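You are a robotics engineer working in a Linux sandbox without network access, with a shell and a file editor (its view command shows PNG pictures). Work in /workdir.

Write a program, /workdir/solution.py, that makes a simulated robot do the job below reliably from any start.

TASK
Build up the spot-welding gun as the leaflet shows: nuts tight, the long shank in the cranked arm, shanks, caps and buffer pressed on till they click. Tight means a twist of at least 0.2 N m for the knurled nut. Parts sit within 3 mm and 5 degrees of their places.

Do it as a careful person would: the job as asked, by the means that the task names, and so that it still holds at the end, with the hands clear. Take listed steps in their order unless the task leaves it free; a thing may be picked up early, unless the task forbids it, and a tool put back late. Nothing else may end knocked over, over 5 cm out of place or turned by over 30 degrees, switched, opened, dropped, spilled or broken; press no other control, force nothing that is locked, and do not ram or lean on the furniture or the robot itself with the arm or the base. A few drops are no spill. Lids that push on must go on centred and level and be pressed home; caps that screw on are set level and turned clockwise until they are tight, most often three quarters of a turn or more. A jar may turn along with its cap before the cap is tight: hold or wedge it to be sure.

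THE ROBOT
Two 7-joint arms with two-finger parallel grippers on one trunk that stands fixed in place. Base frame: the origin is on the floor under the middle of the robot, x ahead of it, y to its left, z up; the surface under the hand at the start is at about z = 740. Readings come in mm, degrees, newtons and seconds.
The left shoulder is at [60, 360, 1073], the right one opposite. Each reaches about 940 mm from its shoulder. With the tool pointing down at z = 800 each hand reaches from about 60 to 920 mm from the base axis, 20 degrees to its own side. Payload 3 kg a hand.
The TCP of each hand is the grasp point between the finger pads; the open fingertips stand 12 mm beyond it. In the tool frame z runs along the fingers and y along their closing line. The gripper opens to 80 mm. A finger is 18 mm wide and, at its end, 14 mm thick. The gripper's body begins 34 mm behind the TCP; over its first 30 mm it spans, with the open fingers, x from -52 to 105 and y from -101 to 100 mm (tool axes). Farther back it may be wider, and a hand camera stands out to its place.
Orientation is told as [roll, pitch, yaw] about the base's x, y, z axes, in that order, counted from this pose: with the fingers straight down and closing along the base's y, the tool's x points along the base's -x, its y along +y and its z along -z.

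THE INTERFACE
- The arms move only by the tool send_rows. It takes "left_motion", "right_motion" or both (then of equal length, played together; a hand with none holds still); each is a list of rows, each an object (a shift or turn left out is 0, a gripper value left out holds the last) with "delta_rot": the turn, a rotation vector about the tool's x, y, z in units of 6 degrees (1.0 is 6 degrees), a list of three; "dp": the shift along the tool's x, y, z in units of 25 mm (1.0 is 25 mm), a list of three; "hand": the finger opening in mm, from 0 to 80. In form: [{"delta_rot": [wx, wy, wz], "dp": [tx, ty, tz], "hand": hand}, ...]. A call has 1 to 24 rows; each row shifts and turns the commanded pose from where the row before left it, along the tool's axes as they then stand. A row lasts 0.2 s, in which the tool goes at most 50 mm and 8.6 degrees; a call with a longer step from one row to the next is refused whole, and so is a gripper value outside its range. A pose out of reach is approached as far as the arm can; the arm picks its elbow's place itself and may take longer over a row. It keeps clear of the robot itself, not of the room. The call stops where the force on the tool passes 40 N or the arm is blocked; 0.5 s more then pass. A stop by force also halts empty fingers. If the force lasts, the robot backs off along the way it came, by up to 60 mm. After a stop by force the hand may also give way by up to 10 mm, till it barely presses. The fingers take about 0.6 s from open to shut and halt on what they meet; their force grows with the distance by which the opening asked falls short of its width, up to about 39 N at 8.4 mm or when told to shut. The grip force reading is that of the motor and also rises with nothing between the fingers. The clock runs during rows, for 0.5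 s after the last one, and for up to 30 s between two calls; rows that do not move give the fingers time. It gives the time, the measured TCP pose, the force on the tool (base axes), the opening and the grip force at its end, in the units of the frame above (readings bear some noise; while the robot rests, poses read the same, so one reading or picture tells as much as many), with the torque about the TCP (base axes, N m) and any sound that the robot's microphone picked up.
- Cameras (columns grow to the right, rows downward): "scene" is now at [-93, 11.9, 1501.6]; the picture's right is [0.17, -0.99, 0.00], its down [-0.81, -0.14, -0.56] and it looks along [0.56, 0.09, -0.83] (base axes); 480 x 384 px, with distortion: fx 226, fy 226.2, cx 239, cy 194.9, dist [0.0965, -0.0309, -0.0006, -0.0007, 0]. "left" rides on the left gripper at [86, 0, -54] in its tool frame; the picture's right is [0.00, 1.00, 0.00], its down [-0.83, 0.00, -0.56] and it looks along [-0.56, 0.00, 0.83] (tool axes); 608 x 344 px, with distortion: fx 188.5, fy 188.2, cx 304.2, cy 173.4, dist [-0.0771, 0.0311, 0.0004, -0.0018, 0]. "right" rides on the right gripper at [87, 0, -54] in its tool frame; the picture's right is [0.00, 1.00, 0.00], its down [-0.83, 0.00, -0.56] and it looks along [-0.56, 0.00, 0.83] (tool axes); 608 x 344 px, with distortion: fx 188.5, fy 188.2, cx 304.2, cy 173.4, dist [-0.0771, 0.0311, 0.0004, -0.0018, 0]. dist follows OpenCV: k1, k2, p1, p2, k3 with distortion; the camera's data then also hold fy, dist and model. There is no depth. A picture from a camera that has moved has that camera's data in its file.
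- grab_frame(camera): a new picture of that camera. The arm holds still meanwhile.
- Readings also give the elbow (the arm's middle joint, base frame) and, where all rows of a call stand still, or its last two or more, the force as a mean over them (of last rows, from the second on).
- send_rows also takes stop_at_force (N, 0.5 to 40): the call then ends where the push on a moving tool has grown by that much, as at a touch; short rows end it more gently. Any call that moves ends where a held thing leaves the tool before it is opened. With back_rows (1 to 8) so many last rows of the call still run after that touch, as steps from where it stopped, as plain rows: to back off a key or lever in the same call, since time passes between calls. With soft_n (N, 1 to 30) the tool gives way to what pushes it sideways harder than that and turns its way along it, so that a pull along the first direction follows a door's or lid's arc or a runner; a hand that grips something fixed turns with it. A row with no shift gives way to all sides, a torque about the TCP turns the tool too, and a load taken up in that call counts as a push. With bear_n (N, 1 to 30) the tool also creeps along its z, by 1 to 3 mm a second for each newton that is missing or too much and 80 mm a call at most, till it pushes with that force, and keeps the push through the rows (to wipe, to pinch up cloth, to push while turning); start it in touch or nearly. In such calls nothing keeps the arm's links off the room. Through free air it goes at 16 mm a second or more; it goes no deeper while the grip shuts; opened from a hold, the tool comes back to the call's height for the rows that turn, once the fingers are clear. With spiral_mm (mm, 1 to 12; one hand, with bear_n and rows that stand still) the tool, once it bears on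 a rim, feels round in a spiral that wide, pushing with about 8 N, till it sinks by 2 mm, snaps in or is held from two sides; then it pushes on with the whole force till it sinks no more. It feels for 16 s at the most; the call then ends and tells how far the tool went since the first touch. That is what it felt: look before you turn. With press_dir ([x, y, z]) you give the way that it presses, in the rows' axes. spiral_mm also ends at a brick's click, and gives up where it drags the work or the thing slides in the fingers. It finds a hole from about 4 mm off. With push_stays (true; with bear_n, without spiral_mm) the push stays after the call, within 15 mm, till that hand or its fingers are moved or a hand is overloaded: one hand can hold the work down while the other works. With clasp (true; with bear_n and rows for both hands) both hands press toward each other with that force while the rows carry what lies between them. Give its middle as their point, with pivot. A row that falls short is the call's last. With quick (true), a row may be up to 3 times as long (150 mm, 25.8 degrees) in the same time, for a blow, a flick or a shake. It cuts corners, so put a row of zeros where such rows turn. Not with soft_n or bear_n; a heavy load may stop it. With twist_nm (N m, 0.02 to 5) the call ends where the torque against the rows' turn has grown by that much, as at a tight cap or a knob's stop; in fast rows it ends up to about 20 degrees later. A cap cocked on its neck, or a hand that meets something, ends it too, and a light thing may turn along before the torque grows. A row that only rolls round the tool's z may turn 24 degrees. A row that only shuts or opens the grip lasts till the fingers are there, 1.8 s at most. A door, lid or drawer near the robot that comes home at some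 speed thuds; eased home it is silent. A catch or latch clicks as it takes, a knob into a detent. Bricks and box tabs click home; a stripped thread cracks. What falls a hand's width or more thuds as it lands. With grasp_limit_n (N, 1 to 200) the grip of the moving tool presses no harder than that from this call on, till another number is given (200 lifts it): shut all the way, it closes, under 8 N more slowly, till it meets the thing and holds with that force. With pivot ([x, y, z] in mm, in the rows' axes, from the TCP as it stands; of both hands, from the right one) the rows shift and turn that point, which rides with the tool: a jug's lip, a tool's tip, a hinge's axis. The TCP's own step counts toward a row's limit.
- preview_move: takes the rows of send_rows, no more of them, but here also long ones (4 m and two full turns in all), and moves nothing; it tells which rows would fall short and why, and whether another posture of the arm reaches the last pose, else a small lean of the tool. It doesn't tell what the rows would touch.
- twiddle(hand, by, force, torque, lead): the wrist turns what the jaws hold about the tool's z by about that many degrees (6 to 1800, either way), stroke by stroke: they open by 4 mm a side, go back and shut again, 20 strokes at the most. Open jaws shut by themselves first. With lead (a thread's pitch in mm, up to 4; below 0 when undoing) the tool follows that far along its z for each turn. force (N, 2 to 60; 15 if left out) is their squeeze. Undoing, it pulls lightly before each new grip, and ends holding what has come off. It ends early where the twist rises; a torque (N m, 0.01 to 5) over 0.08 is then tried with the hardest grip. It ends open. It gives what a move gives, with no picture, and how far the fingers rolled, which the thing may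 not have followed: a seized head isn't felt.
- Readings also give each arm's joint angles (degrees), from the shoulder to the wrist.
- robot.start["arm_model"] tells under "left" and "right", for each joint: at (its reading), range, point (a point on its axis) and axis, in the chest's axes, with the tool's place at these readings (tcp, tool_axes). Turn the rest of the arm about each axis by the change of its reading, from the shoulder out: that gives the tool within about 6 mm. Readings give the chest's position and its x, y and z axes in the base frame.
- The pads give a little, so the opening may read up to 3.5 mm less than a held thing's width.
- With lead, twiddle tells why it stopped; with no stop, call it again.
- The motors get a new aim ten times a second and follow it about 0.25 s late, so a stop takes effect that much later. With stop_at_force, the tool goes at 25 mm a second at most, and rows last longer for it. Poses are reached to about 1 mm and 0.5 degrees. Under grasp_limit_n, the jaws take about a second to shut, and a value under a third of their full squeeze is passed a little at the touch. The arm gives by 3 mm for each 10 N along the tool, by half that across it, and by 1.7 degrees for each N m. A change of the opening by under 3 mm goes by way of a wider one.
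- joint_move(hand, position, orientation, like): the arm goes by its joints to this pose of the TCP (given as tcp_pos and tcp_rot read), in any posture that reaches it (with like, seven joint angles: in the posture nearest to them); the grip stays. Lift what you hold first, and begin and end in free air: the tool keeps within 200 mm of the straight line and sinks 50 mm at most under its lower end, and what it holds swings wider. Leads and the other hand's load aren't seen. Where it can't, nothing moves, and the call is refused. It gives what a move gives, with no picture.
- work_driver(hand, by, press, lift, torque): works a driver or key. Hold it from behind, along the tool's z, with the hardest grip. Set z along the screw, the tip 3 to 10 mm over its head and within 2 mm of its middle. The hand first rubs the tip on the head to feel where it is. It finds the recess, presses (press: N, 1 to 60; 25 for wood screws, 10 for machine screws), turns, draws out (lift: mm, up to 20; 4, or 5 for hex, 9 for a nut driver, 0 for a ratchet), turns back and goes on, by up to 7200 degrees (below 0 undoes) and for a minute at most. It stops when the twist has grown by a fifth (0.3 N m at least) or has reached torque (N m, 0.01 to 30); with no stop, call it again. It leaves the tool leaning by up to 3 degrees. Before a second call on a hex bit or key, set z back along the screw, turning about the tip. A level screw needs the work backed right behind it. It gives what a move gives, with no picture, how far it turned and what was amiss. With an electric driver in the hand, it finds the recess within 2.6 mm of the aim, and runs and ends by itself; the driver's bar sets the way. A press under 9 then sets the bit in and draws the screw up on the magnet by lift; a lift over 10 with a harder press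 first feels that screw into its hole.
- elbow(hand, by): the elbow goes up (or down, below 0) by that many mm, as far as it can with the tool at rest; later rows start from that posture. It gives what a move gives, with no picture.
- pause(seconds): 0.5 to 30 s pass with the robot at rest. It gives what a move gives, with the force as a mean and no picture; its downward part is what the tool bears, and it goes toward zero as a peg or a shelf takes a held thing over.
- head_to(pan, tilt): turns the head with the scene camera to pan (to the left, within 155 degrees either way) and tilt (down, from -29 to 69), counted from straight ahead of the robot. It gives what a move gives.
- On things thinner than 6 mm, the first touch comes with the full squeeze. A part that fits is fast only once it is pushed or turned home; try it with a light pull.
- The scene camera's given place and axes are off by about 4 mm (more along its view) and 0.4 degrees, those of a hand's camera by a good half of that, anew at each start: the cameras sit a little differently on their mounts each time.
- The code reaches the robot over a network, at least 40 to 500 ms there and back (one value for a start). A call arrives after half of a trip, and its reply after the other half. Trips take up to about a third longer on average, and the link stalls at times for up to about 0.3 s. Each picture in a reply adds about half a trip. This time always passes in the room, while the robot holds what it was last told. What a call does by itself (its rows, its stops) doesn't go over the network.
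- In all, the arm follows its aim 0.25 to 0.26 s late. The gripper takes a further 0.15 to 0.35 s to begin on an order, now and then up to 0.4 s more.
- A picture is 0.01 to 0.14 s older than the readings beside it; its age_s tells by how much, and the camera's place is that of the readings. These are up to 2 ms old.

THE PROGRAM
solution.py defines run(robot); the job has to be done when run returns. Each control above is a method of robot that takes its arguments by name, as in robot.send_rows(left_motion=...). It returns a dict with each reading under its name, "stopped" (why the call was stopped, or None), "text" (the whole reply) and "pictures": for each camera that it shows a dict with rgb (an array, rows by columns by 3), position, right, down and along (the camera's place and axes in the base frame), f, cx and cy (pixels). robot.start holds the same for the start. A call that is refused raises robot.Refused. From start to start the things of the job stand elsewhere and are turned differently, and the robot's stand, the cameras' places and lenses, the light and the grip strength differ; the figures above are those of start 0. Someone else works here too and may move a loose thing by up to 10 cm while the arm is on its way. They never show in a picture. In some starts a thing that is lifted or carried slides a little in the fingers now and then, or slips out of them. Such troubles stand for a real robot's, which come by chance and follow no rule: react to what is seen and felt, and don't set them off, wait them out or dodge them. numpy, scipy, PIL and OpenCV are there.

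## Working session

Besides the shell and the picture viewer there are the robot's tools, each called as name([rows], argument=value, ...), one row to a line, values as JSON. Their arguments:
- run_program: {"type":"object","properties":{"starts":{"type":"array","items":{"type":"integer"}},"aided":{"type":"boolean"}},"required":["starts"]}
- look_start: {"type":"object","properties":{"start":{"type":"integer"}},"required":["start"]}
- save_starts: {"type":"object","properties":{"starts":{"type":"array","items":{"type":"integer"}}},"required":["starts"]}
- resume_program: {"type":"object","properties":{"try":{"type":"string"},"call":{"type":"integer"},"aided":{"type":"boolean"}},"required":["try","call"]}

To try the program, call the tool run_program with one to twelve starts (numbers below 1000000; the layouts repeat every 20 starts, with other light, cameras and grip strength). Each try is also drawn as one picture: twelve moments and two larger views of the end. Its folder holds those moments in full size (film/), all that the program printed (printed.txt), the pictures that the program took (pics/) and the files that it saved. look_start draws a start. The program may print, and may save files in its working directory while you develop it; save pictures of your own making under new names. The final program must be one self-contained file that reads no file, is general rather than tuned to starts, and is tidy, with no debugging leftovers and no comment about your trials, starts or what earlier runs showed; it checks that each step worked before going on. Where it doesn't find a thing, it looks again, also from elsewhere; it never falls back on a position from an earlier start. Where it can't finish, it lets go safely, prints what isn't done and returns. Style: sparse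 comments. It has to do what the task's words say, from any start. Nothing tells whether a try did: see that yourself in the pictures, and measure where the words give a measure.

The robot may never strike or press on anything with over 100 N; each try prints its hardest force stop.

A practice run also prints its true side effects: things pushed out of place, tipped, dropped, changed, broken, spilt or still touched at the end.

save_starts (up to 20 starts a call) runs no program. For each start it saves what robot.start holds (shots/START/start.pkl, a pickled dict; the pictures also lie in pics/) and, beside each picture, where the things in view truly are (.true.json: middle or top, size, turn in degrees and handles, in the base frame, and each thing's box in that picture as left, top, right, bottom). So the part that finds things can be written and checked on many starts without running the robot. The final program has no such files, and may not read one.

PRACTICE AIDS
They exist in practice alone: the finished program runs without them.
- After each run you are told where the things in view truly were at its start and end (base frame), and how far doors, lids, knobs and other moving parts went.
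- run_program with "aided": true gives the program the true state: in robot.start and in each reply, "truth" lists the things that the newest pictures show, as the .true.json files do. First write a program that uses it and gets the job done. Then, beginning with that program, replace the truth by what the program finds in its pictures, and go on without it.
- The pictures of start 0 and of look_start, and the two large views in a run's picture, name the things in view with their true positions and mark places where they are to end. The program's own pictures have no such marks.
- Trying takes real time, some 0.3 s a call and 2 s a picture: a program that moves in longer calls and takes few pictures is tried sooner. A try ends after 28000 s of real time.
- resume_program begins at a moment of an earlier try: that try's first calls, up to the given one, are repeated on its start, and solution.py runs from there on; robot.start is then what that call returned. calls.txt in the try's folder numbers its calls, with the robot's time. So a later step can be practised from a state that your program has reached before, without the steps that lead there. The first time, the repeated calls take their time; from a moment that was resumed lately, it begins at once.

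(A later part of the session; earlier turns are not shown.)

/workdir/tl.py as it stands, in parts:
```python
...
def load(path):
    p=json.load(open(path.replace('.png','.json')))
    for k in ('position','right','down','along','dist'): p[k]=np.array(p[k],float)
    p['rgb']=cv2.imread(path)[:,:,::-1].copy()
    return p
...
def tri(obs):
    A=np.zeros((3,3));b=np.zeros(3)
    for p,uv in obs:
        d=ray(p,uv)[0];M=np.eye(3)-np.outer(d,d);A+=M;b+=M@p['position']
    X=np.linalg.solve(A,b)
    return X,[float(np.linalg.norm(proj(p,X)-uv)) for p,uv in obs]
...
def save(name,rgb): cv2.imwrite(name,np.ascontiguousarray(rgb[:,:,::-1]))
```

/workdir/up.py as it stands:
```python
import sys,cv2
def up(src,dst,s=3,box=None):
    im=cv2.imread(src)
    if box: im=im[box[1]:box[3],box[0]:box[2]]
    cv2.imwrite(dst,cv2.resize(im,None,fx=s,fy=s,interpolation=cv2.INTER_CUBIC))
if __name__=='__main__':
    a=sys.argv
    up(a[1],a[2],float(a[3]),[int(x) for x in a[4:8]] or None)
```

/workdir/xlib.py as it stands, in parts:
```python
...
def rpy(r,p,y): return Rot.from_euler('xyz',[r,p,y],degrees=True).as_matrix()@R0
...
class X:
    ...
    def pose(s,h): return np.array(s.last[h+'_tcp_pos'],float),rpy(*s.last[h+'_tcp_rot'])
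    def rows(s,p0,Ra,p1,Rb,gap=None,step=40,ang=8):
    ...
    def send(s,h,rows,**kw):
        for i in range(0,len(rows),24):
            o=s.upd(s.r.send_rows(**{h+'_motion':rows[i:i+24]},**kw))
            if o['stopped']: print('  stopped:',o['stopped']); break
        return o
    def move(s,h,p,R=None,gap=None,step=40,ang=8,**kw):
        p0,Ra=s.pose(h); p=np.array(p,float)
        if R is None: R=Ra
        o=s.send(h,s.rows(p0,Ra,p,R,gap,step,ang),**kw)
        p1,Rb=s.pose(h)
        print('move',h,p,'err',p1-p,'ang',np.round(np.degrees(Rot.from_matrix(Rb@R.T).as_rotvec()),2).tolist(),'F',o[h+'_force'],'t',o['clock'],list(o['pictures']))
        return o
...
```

View /workdir/v/leaf0.png

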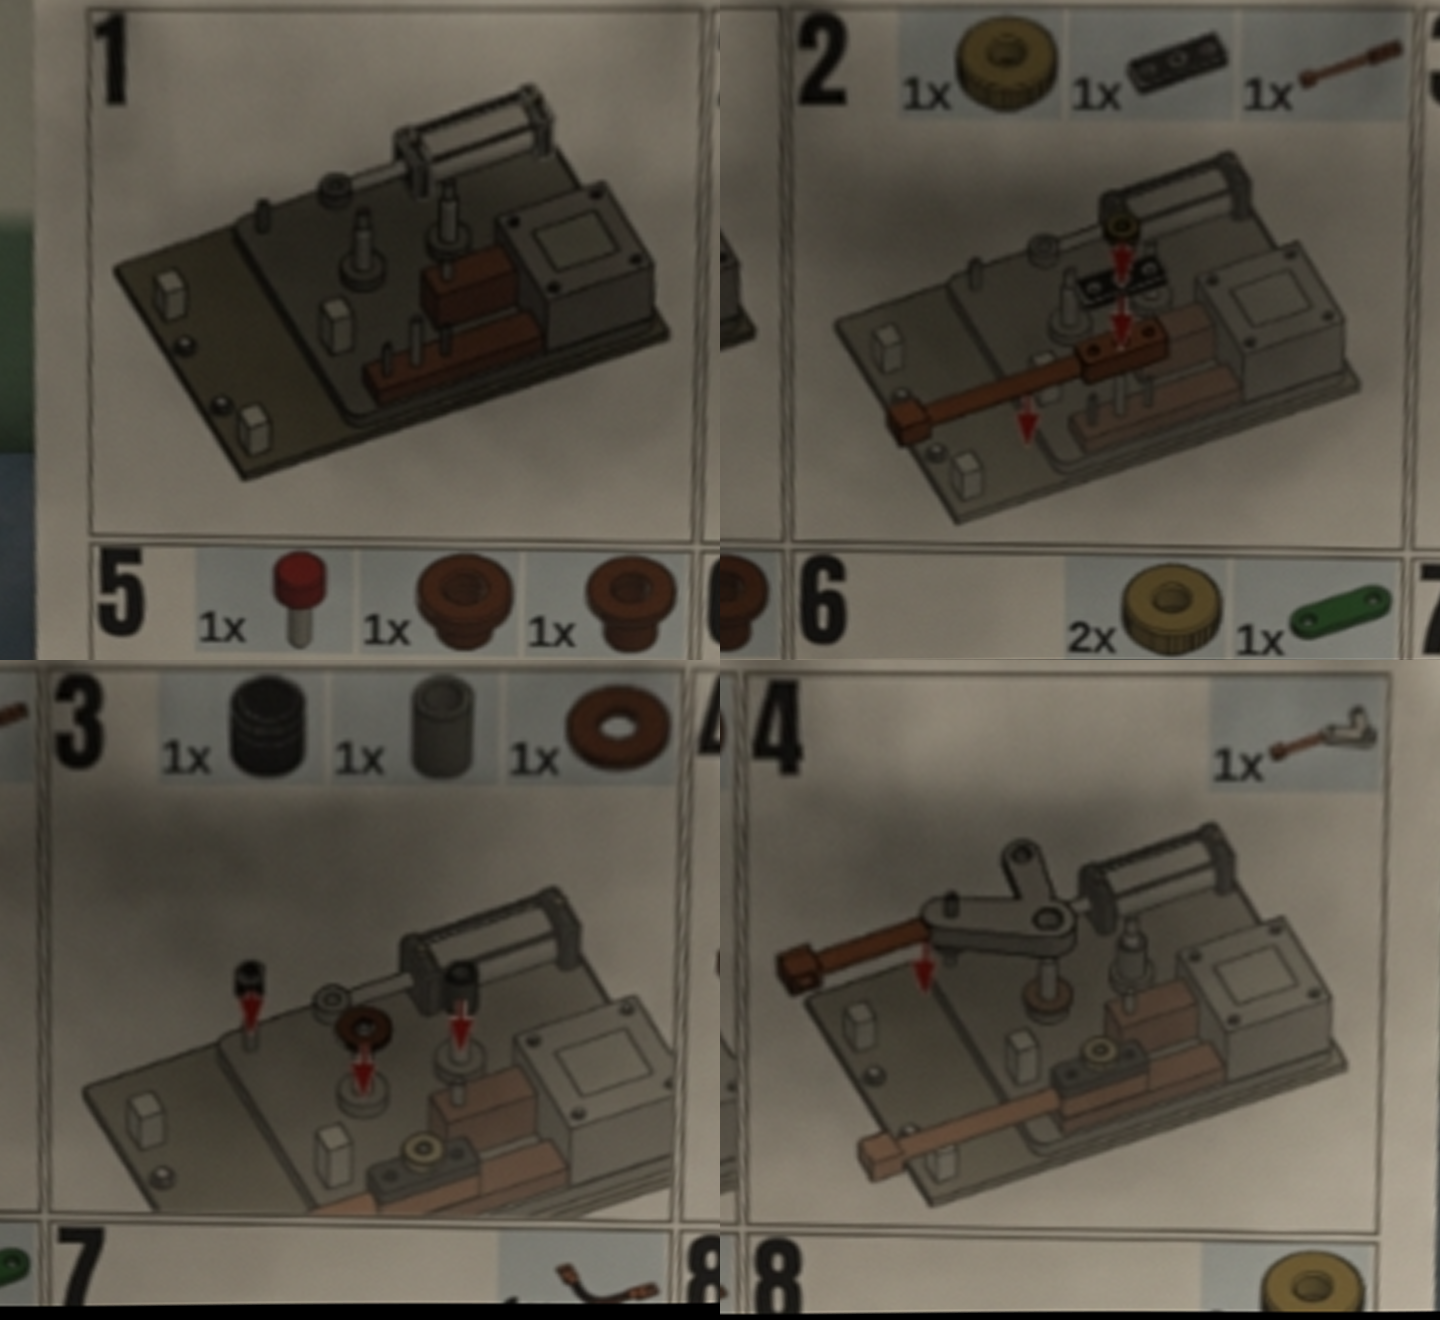

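View /workdir/v/leaf1.png

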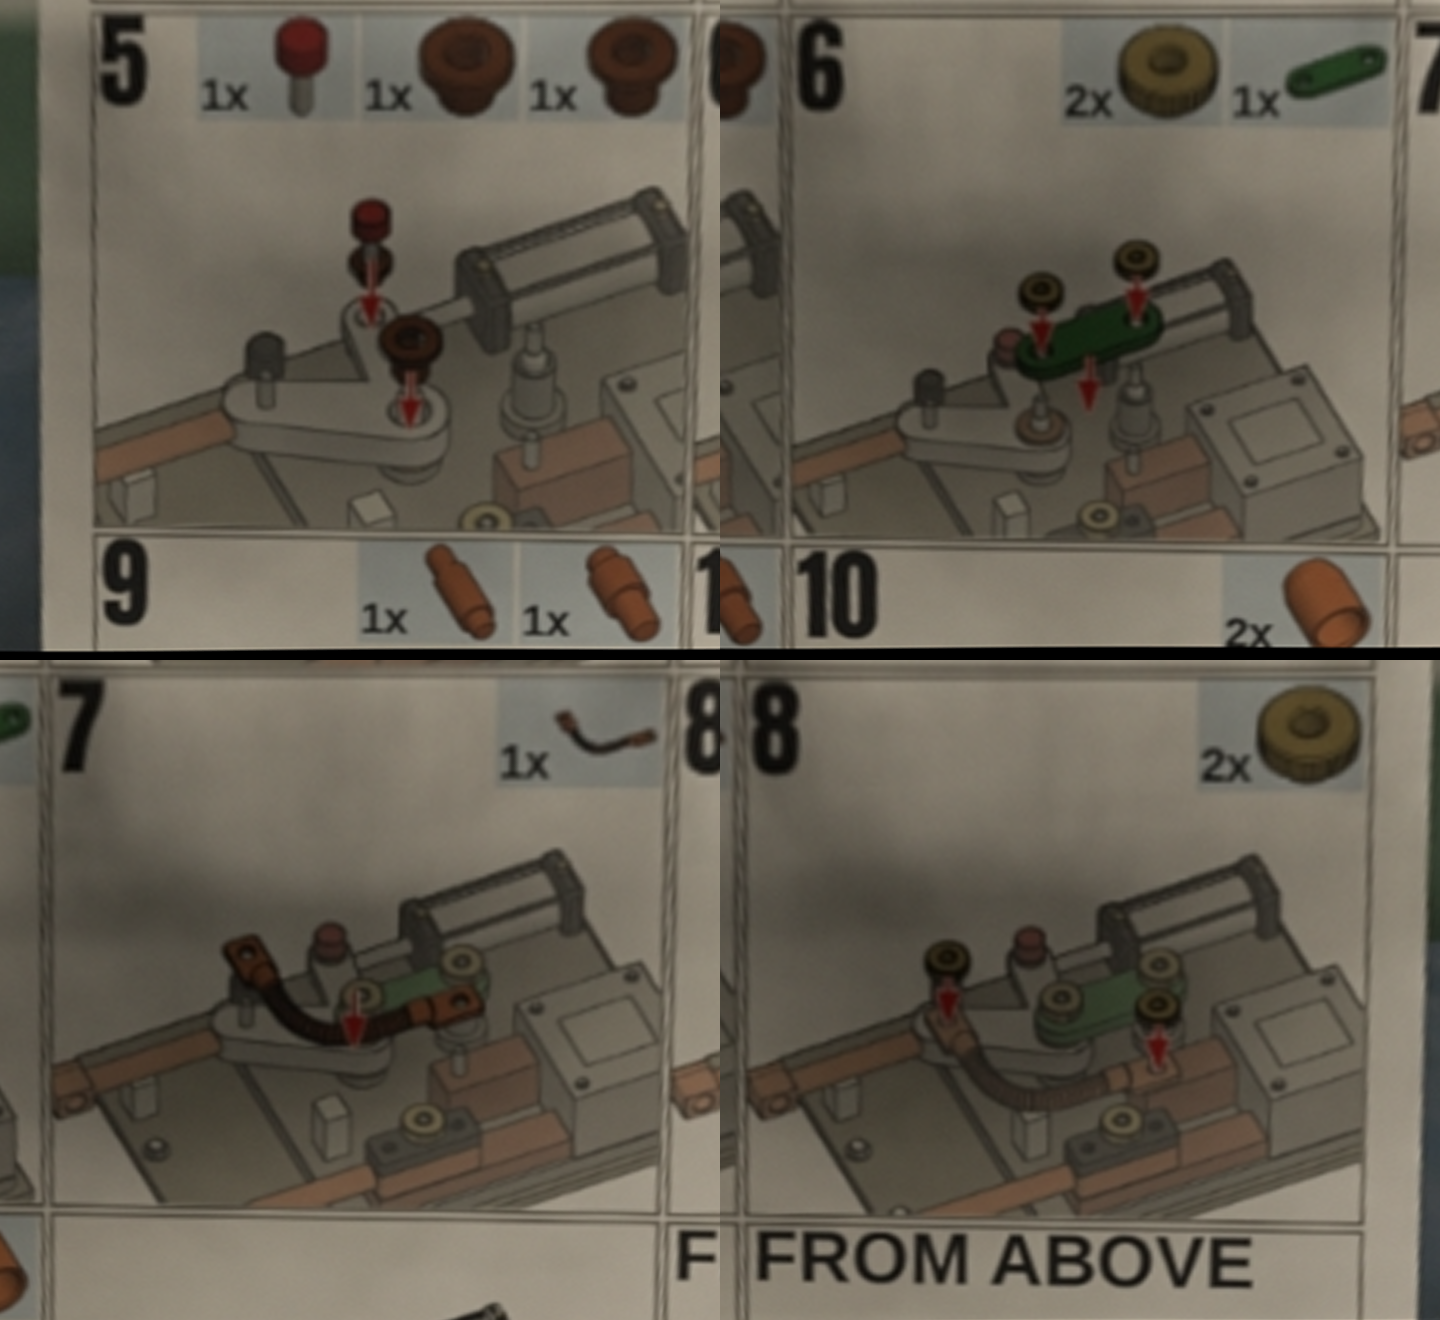

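View /workdir/v/leaf2.png

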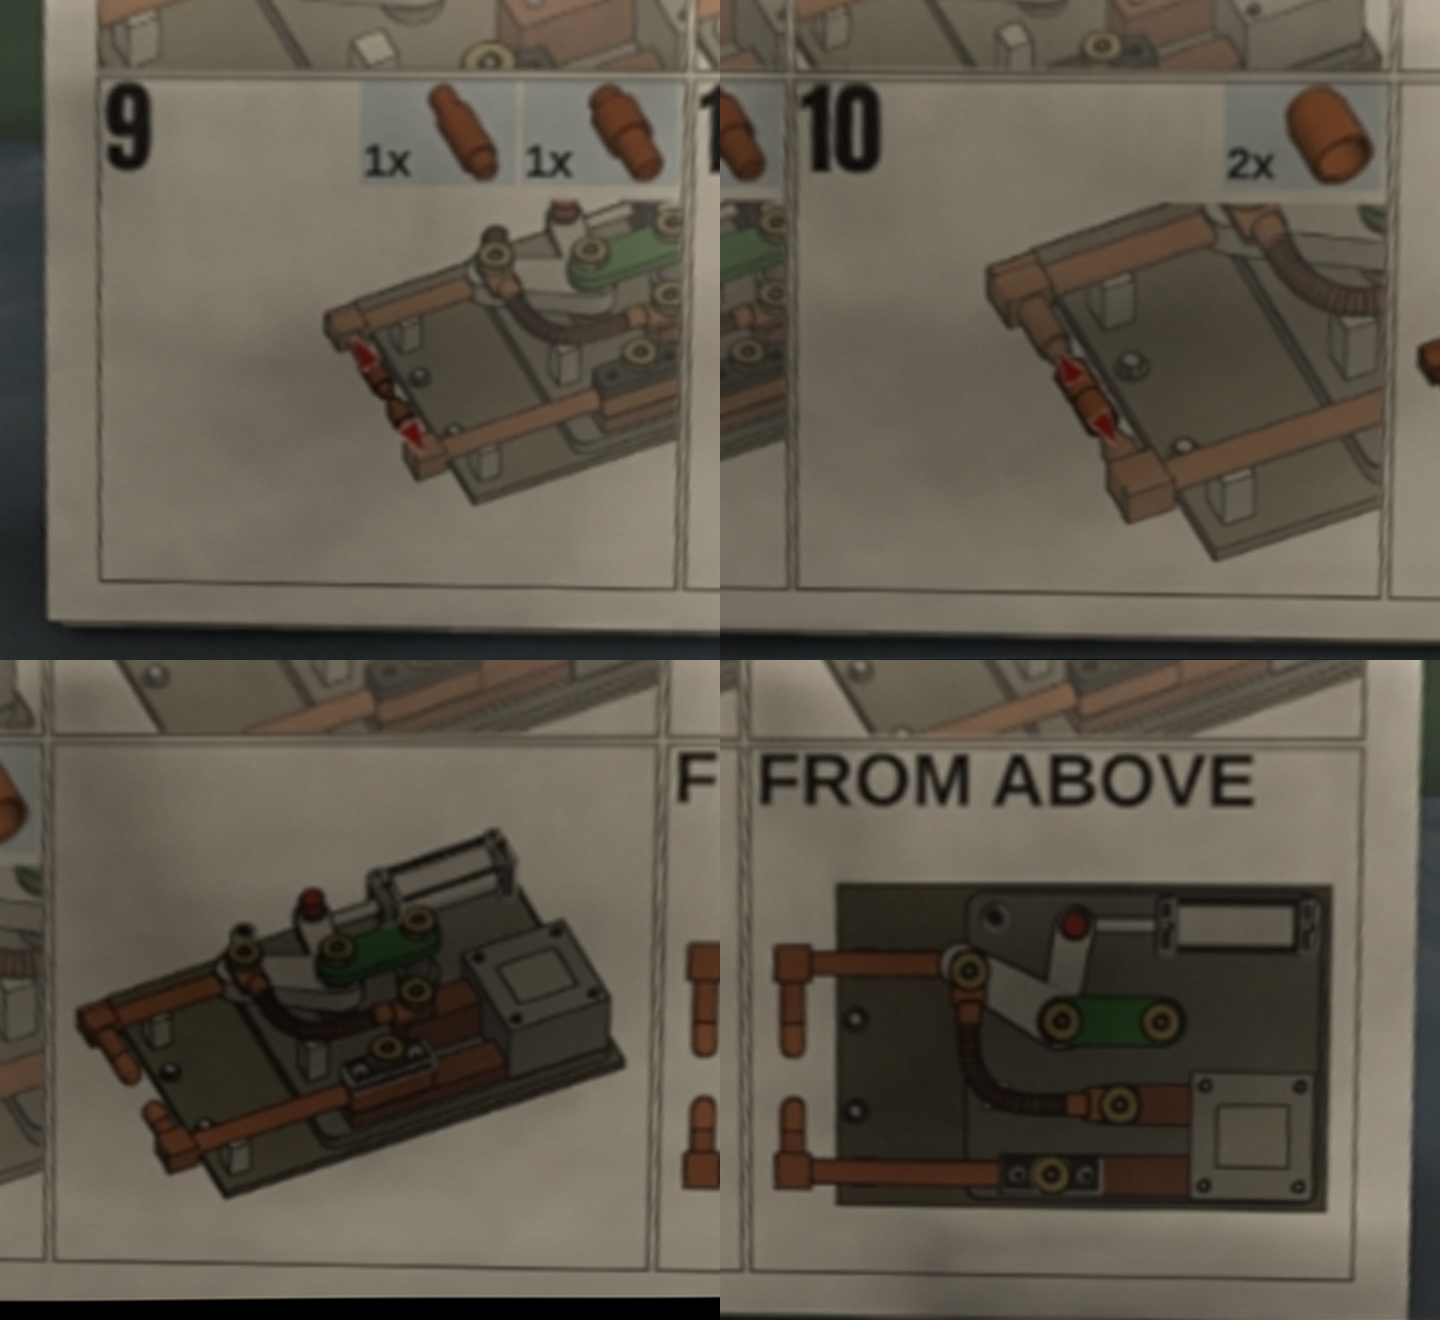

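```bash
cd /workdir
python3 - <<'E'
from tl import *
fs=sorted(glob.glob('runs/003_start0/pics/0*_left.png'))[13:]
print(fs)
ims=[cv2.resize(load(f)['rgb'][:260,80:530],None,fx=2.2,fy=2.2,interpolation=cv2.INTER_CUBIC) for f in (fs[0],fs[2],fs[3],fs[5],fs[6],fs[8])]
im=np.vstack([np.hstack(ims[i*2:i*2+2]) for i in range(3)])
save('v/a.png',(255*(im/255.)**0.75).astype(np.uint8))
E
```

```text
['runs/003_start0/pics/032_left.png', 'runs/003_start0/pics/034_left.png', 'runs/003_start0/pics/036_left.png', 'runs/003_start0/pics/039_left.png', 'runs/003_start0/pics/041_left.png', 'runs/003_start0/pics/043_left.png', 'runs/003_start0/pics/045_left.png', 'runs/003_start0/pics/048_left.png', 'runs/003_start0/pics/050_left.png', 'runs/003_start0/pics/052_left.png', 'runs/003_start0/pics/054_left.png', 'runs/003_start0/pics/057_left.png']
```

View /workdir/v/a.png

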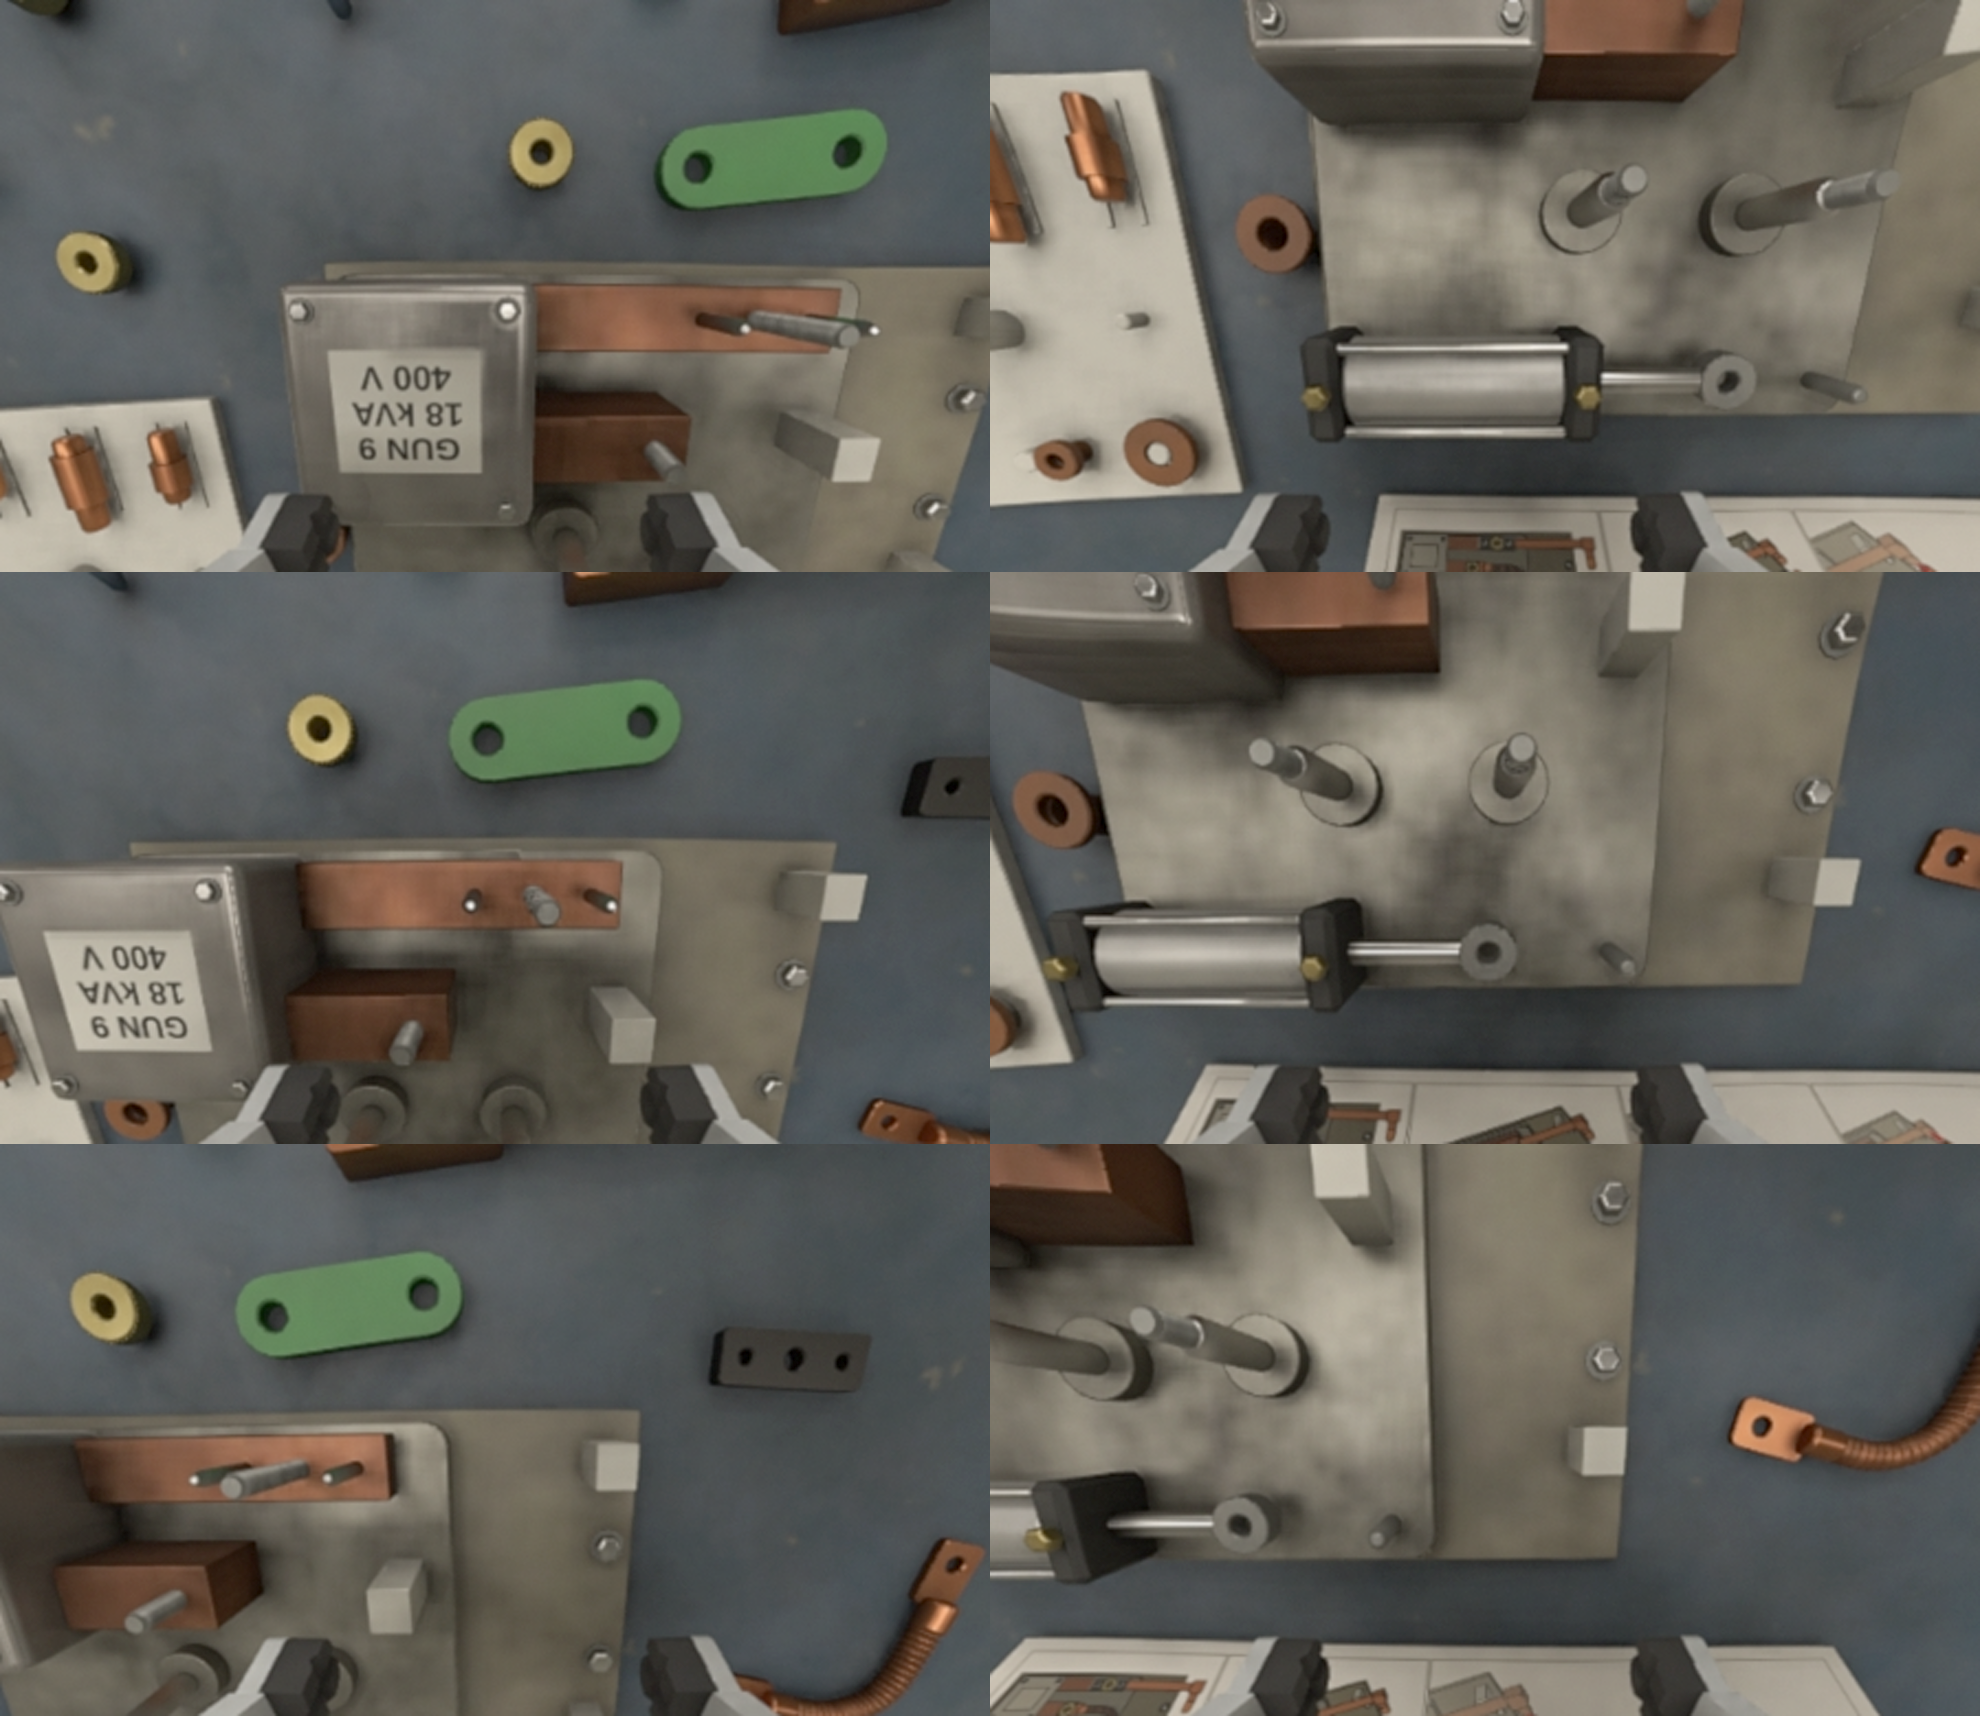

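```bash
cd /workdir; python3 - <<'E'
from tl import *
np.set_printoptions(precision=1,suppress=True)
P={(0,0):'032',(0,1):'036',(1,0):'039',(1,1):'043',(2,0):'045',(2,1):'050'}
P={k:load(f'runs/003_start0/pics/{v}_left.png') for k,v in P.items()}
def ob(X,Y):
    r,c=int(Y//572),int(X//990)
    return P[r,c],np.array([(X-c*990+.5)/2.2-.5+80,(Y-r*572+.5)/2.2-.5])
def T(n,*pts):
    X,e=tri([ob(*q) for q in pts]); print(f'{n:22s}',X,np.array(e))
T('pivot top',(1884,184),(1521,748),(1143,1321))
T('post2 top',(1633,180),(1261,752))
T('pivot collar',(1747,213),(1509,784),(1262,1356))
T('post2 collar',(1580,211),(1340,784),(1098,1358))
T('eye',(1728,381),(1488,952),(1241,1524))
T('peg top',(1860,395),(1629,967),(1377,1538))
T('mid stud top',(848,336),(547,912),(232,1486))
T('dowel r top',(746,329),(470,907),(194,1480))
T('dowel l top',(876,330),(612,905),(327,1477))
T('term stud top',(670,469),(401,1053),(136,1622))
T('rest mid',(855,458),(632,1040),(390,1611))
T('rest near',(843,897),(616,1465))
T('rest far',(1835,882),(1603,1451))
T('bar corner a',(840,290),(622,861),(389,1434))
T('bar corner b',(830,352),(620,929),(389,1499))
T('term corner a',(690,418),(447,996),(209,1566))
T('term corner b',(685,481),(448,1061),(218,1629))
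T('base c near-left',(836,843),(639,1411))
T('base c far-left',(1802,984),(1617,1557))
T('base c near-right',(326,264),(131,843))
T('trafo bolt nl',(508,311),(205,890))
T('trafo bolt nr',(298,312),(8,891))
T('label nl',(480,350),(188,931))
T('label nr',(328,350),(44,931))
T('label fl',(482,473),(212,1051))
T('label fr',(339,473),(78,1051))
T('brass l',(1588,397),(1313,967),(1040,1539))
T('brass r',(1314,397),(1057,968))
T('bolt near',(967,398),(795,974),(608,1545),(1847,630),(1613,1197))
T('bolt far',(935,508),(772,1085),(600,1658),(1818,793),(1606,1359))
T('nut',(541,152),(319,728),(103,1306))
T('green h1',(697,167),(488,739),(272,1317))
T('green h2',(847,150),(642,721),(424,1293))
T('bush',(1272,233),(1051,809))
T('shunt hole',(888,1120),(1957,856),(1761,1426))
fs=sorted(glob.glob('runs/003_start0/pics/0*_right.png'))[1:]
ims=[cv2.resize(load(f)['rgb'][:220,150:460],None,fx=3,fy=3,interpolation=cv2.INTER_CUBIC) for f in fs]
save('v/a.png',np.vstack([np.hstack(ims[i*2:i*2+2]) for i in range(2)]))
E
```

```text
pivot top              [496.1  88.1 822. ] [0.1 0.3 0.5]
post2 top              [496.3  24.1 822.6] [0.2 0.2]
pivot collar           [495.7  88.4 766. ] [1.  0.4 0.6]
post2 collar           [495.4  24.1 765.2] [0.2 0.3 0.2]
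eye                    [557.6  80.5 780.8] [0.2 0.3 0.2]
peg top                [562.5 132.6 783.8] [0.3 0.3 0.1]
mid stud top           [395.9  94.1 817.1] [0.6 0.7 0.5]
dowel r top            [396.2  72.2 802.3] [0.6 0.7 0.4]
dowel l top            [395.7 116.2 802.5] [0.5 0.6 0.3]
term stud top          [442.1  49.4 809.9] [1.3 0.4 1. ]
rest mid               [446.6 130.4 791.7] [0.6 0.5 0.4]
rest near              [395.1 215.8 774.5] [0.3 0.3]
rest far               [531.6 216.  774. ] [0.3 0.3]
bar corner a           [383.3 128.7 770.1] [0.6 0.9 0.4]
bar corner b           [408.5 128.2 772.5] [0.4 0.5 0.2]
term corner a          [430.1  63.1 790.4] [0.4 0.7 0.5]
term corner b          [454.7  63.3 792.5] [0.6 1.  0.7]
base c near-left       [374.1 233.4 745.1] [0.1 0.1]
base c far-left        [582.7 234.1 745.5] [0.1 0.1]
base c near-right      [374.8 -83.1 744.9] [0. 0.]
trafo bolt nl          [390.2  -4.8 811.8] [0.2 0.2]
trafo bolt nr          [390.6 -67.7 808.4] [0.3 0.3]
label nl               [402.2 -12.9 810.7] [0.3 0.3]
label nr               [402.3 -58.9 809.8] [0.2 0.2]
label fl               [442.2 -12.4 810.5] [0.1 0.1]
label fr               [443.4 -59.6 809.1] [0.1 0.1]
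brass l                [558.   22.  799.6] [0.1 0.2 0.1]
brass r                [558.2 -68.5 799.2] [0.1 0.1]
bolt near              [434.7 222.5 748.1] [0.7 0.1 0.1 0.7 0.1]
bolt far               [495.  223.1 747.7] [0.5 0.7 0.1 0.7 0.4]
nut                    [331.2   9.7 752.2] [0.1 0.2 0.2]
green h1               [334.6  76.5 746.8] [0.5 0.3 0.6]
green h2               [326.3 140.5 746.1] [0.8 0.4 0.4]
bush                   [502.3 -94.8 762.2] [0.1 0.1]
shunt hole             [521.7 298.5 741.5] [0.6 1.  0.3]
```

View /workdir/v/a.png

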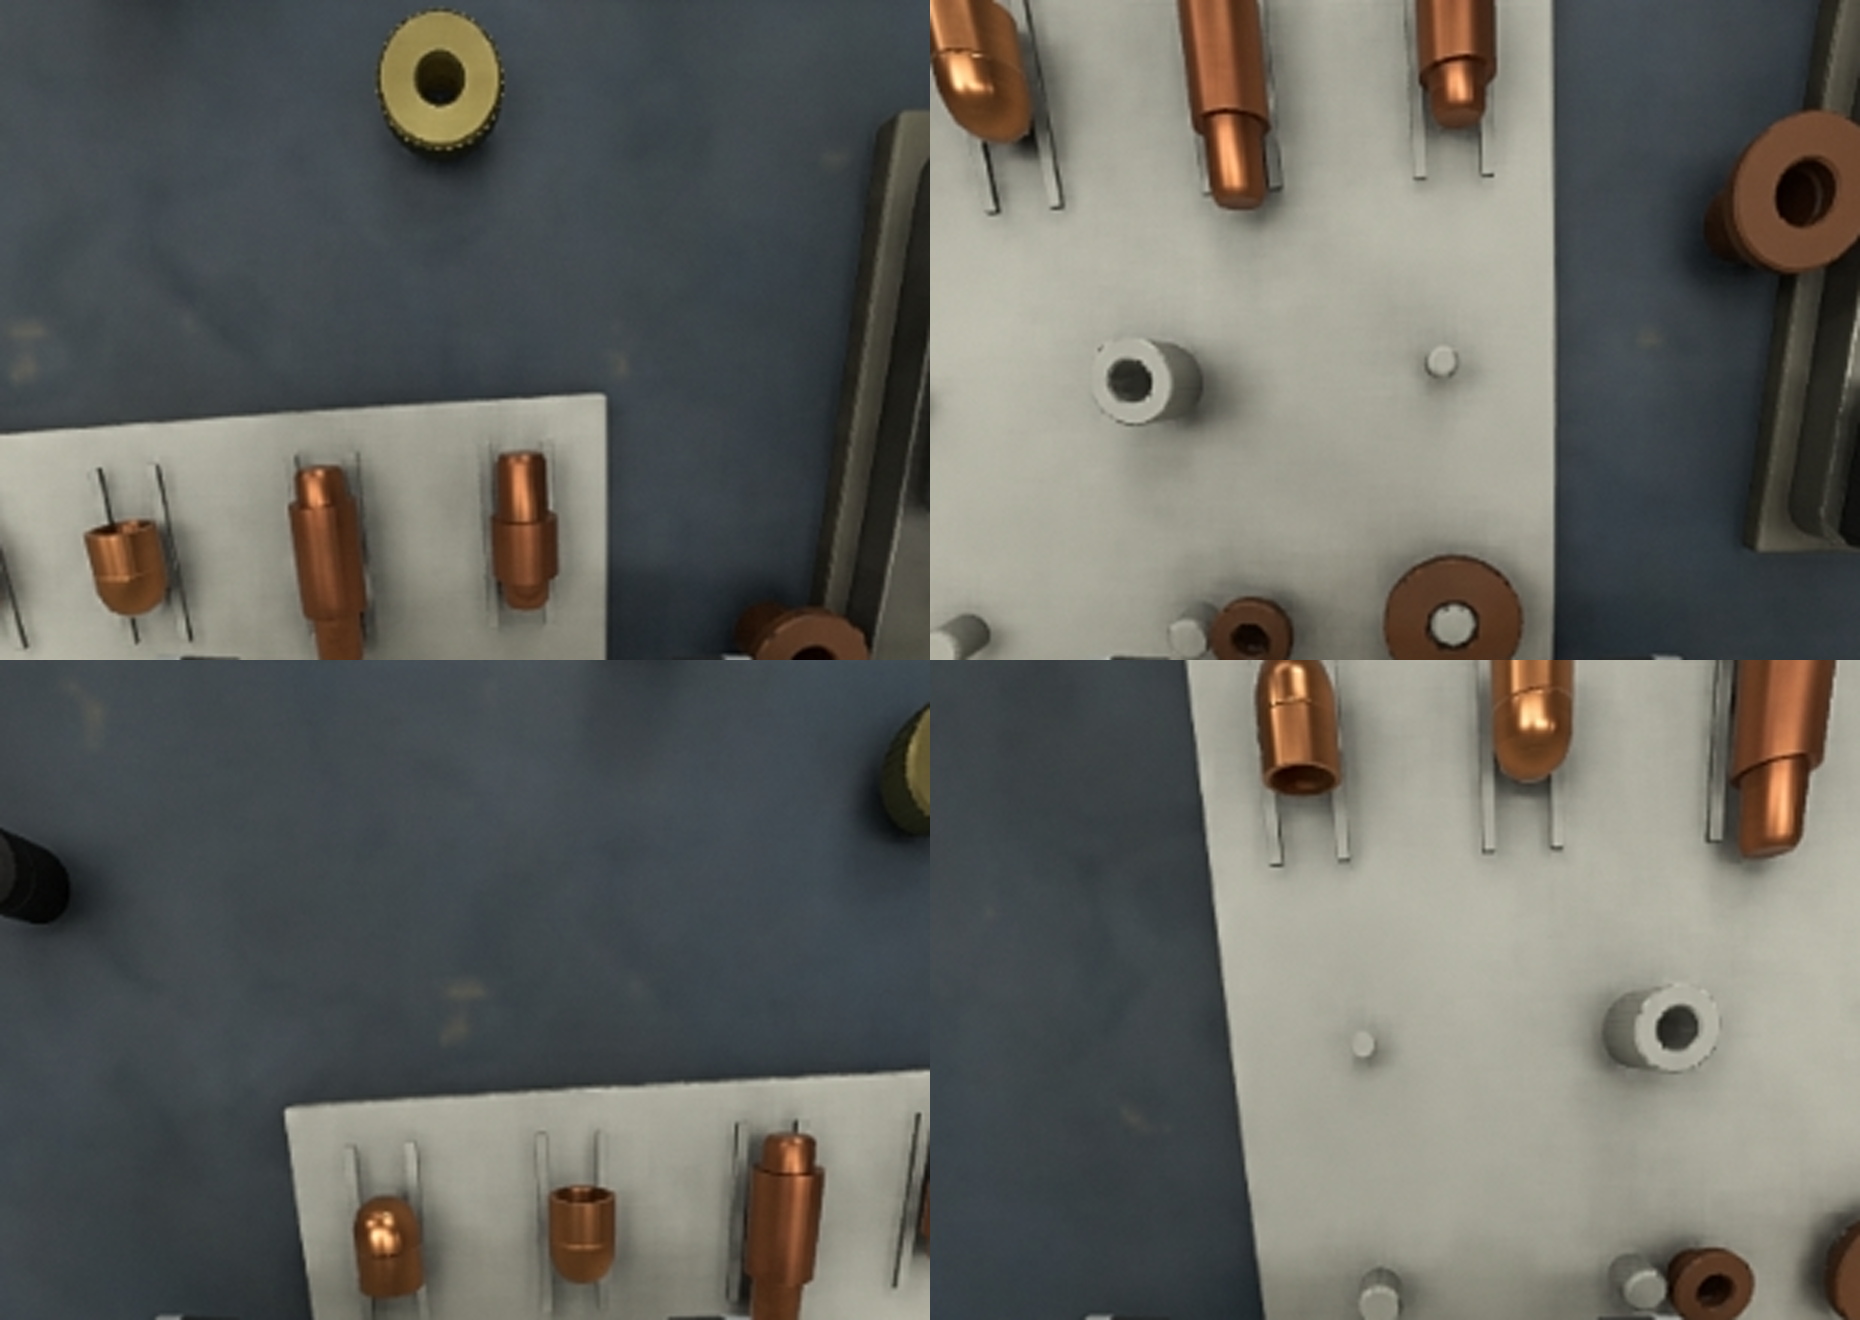

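```bash
cd /workdir; cat >> xlib.py <<'E'
def look_pose(T,yaw,pitch,dist,off=12,roll=0):
    R=Rot.from_euler('z',yaw,degrees=True).as_matrix()@rpy(roll,pitch,0)
    a=np.radians(34-off); d=R@np.array([-np.sin(a),0,np.cos(a)])
    return np.array(T)-d*dist-R@np.array([86,0,-54.]),R
E
cat > x2.py <<'E'
def run(robot):
    x=X(robot)
    def view(h,tag,T,yaw,pitch,dist,**k):
        p,R=look_pose(T,yaw,pitch,dist,**k)
        p0,Ra=x.pose(h)
        x.send(h,x.rows(p0,Ra,p,R)+[{}])
        pic=x.pic(h); x.n+=1
        pickle.dump((tag,h,pic,x.pose(h),x.last[h+'_finger_gap']),open(f'p{x.n:03d}.pkl','wb'))
    h='left'
    x.move(h,[480,200,950],rpy(0,0,0))
    for i in range(4):
        o=x.send(h,[{}]); print('still',o['left_tcp_pos'],o['left_tcp_rot'])
    for d in (0.5,0.5,0.5,0.5,-0.5,-0.5,-0.5,-0.5,2,2,-2,-2,20,-20,20,-20):
        o=x.send(h,[{'dp':[0,d/25,0]}]); print('step',d,o['left_tcp_pos'],o['left_tcp_rot'],o['clock'])
    for i in range(3):
        o=x.send(h,[{'dp':[0,1.6,0]}]*3+[{'dp':[0,-1.6,0]}]*3); print('back',o['left_tcp_pos'],o['left_tcp_rot'],o['clock'])
        o=x.send(h,[{}]); print('still',o['left_tcp_pos'],o['left_tcp_rot'])
    for yaw,pitch,dist in ((0,0,230),(0,30,220),(0,-20,220),(60,15,220),(-60,15,220),(-120,20,230),(-180,20,230)):
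        view(h,'fix',[470,70,790],yaw,pitch,dist)
    x.move(h,[450,300,950],rpy(0,0,-90))
    for tag,T,vs in (('crank',[482,562,760],((0,22,170),(-90,22,170),(-140,0,150),(-50,-5,140))),('crankhead',[540,640,752],((-50,-15,125),(40,-15,125))),('shunt',[490,360,745],((0,22,140),(-90,0,140),(-90,22,140))),
        ('clamp',[352,302,750],((0,22,110),(-90,0,110))),('arm',[257,215,755],((0,22,150),(-90,10,150),(-170,-10,140),(7,-10,130))),('green',[331,111,750],((0,22,110),(-80,0,110)))):
        for yaw,pitch,dist in vs: view(h,tag,T,yaw,pitch,dist)
    x.move(h,[400,400,950],rpy(0,0,0))
    h='right'
    for yaw,pitch,dist in ((0,0,230),(0,30,220),(0,-20,220),(60,15,220),(-60,15,220)):
        view(h,'fix',[470,20,790],yaw,pitch,dist)
    x.move(h,[450,-250,950],rpy(0,0,0))
    for tag,T,vs in (('tray',[472,-195,756],((0,22,115),(0,-15,125),(-90,-10,130))),('tray',[478,-290,756],((0,22,115),(80,-15,125))),('tray',[600,-185,756],((0,22,115),(0,-15,125),(70,-15,125))),('bush',[502,-93,752],((75,-10,150),)),
        ('buffer',[395,-393,750],((0,22,105),(0,-20,115))),('sleeve',[337,-248,755],((0,22,115),(0,-20,125))),('nut',[275,-273,750],((0,22,105),(0,-20,115))),('pin',[274,-68,760],((0,22,120),(70,-20,125)))):
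        for yaw,pitch,dist in vs: view(h,tag,T,yaw,pitch,dist)
    x.move(h,[420,-100,950],rpy(0,0,0))
    for g in (60,40,20,0):
        x.send(h,[{'hand':g}]*3); view(h,'gap',[420,-100,850],0,0,200)
    x.move(h,[420,-150,950],rpy(0,0,0),gap=30)
    x.move('left',[420,60,900],rpy(0,0,-90)); 
    x.move('left',[420,80,930],Rot.from_euler('z',-90,degrees=True).as_matrix()@rpy(0,-65,0))
    for yaw in (0,90,-90):
        x.move(h,[420,-100,950],rpy(0,0,yaw))
        pic=x.pic('left'); x.n+=1
        pickle.dump(('hand','left',pic,x.pose('left'),x.pose('right')),open(f'p{x.n:03d}.pkl','wb'))
E
cat xlib.py x2.py > solution.py
```

```text
(no output)
```

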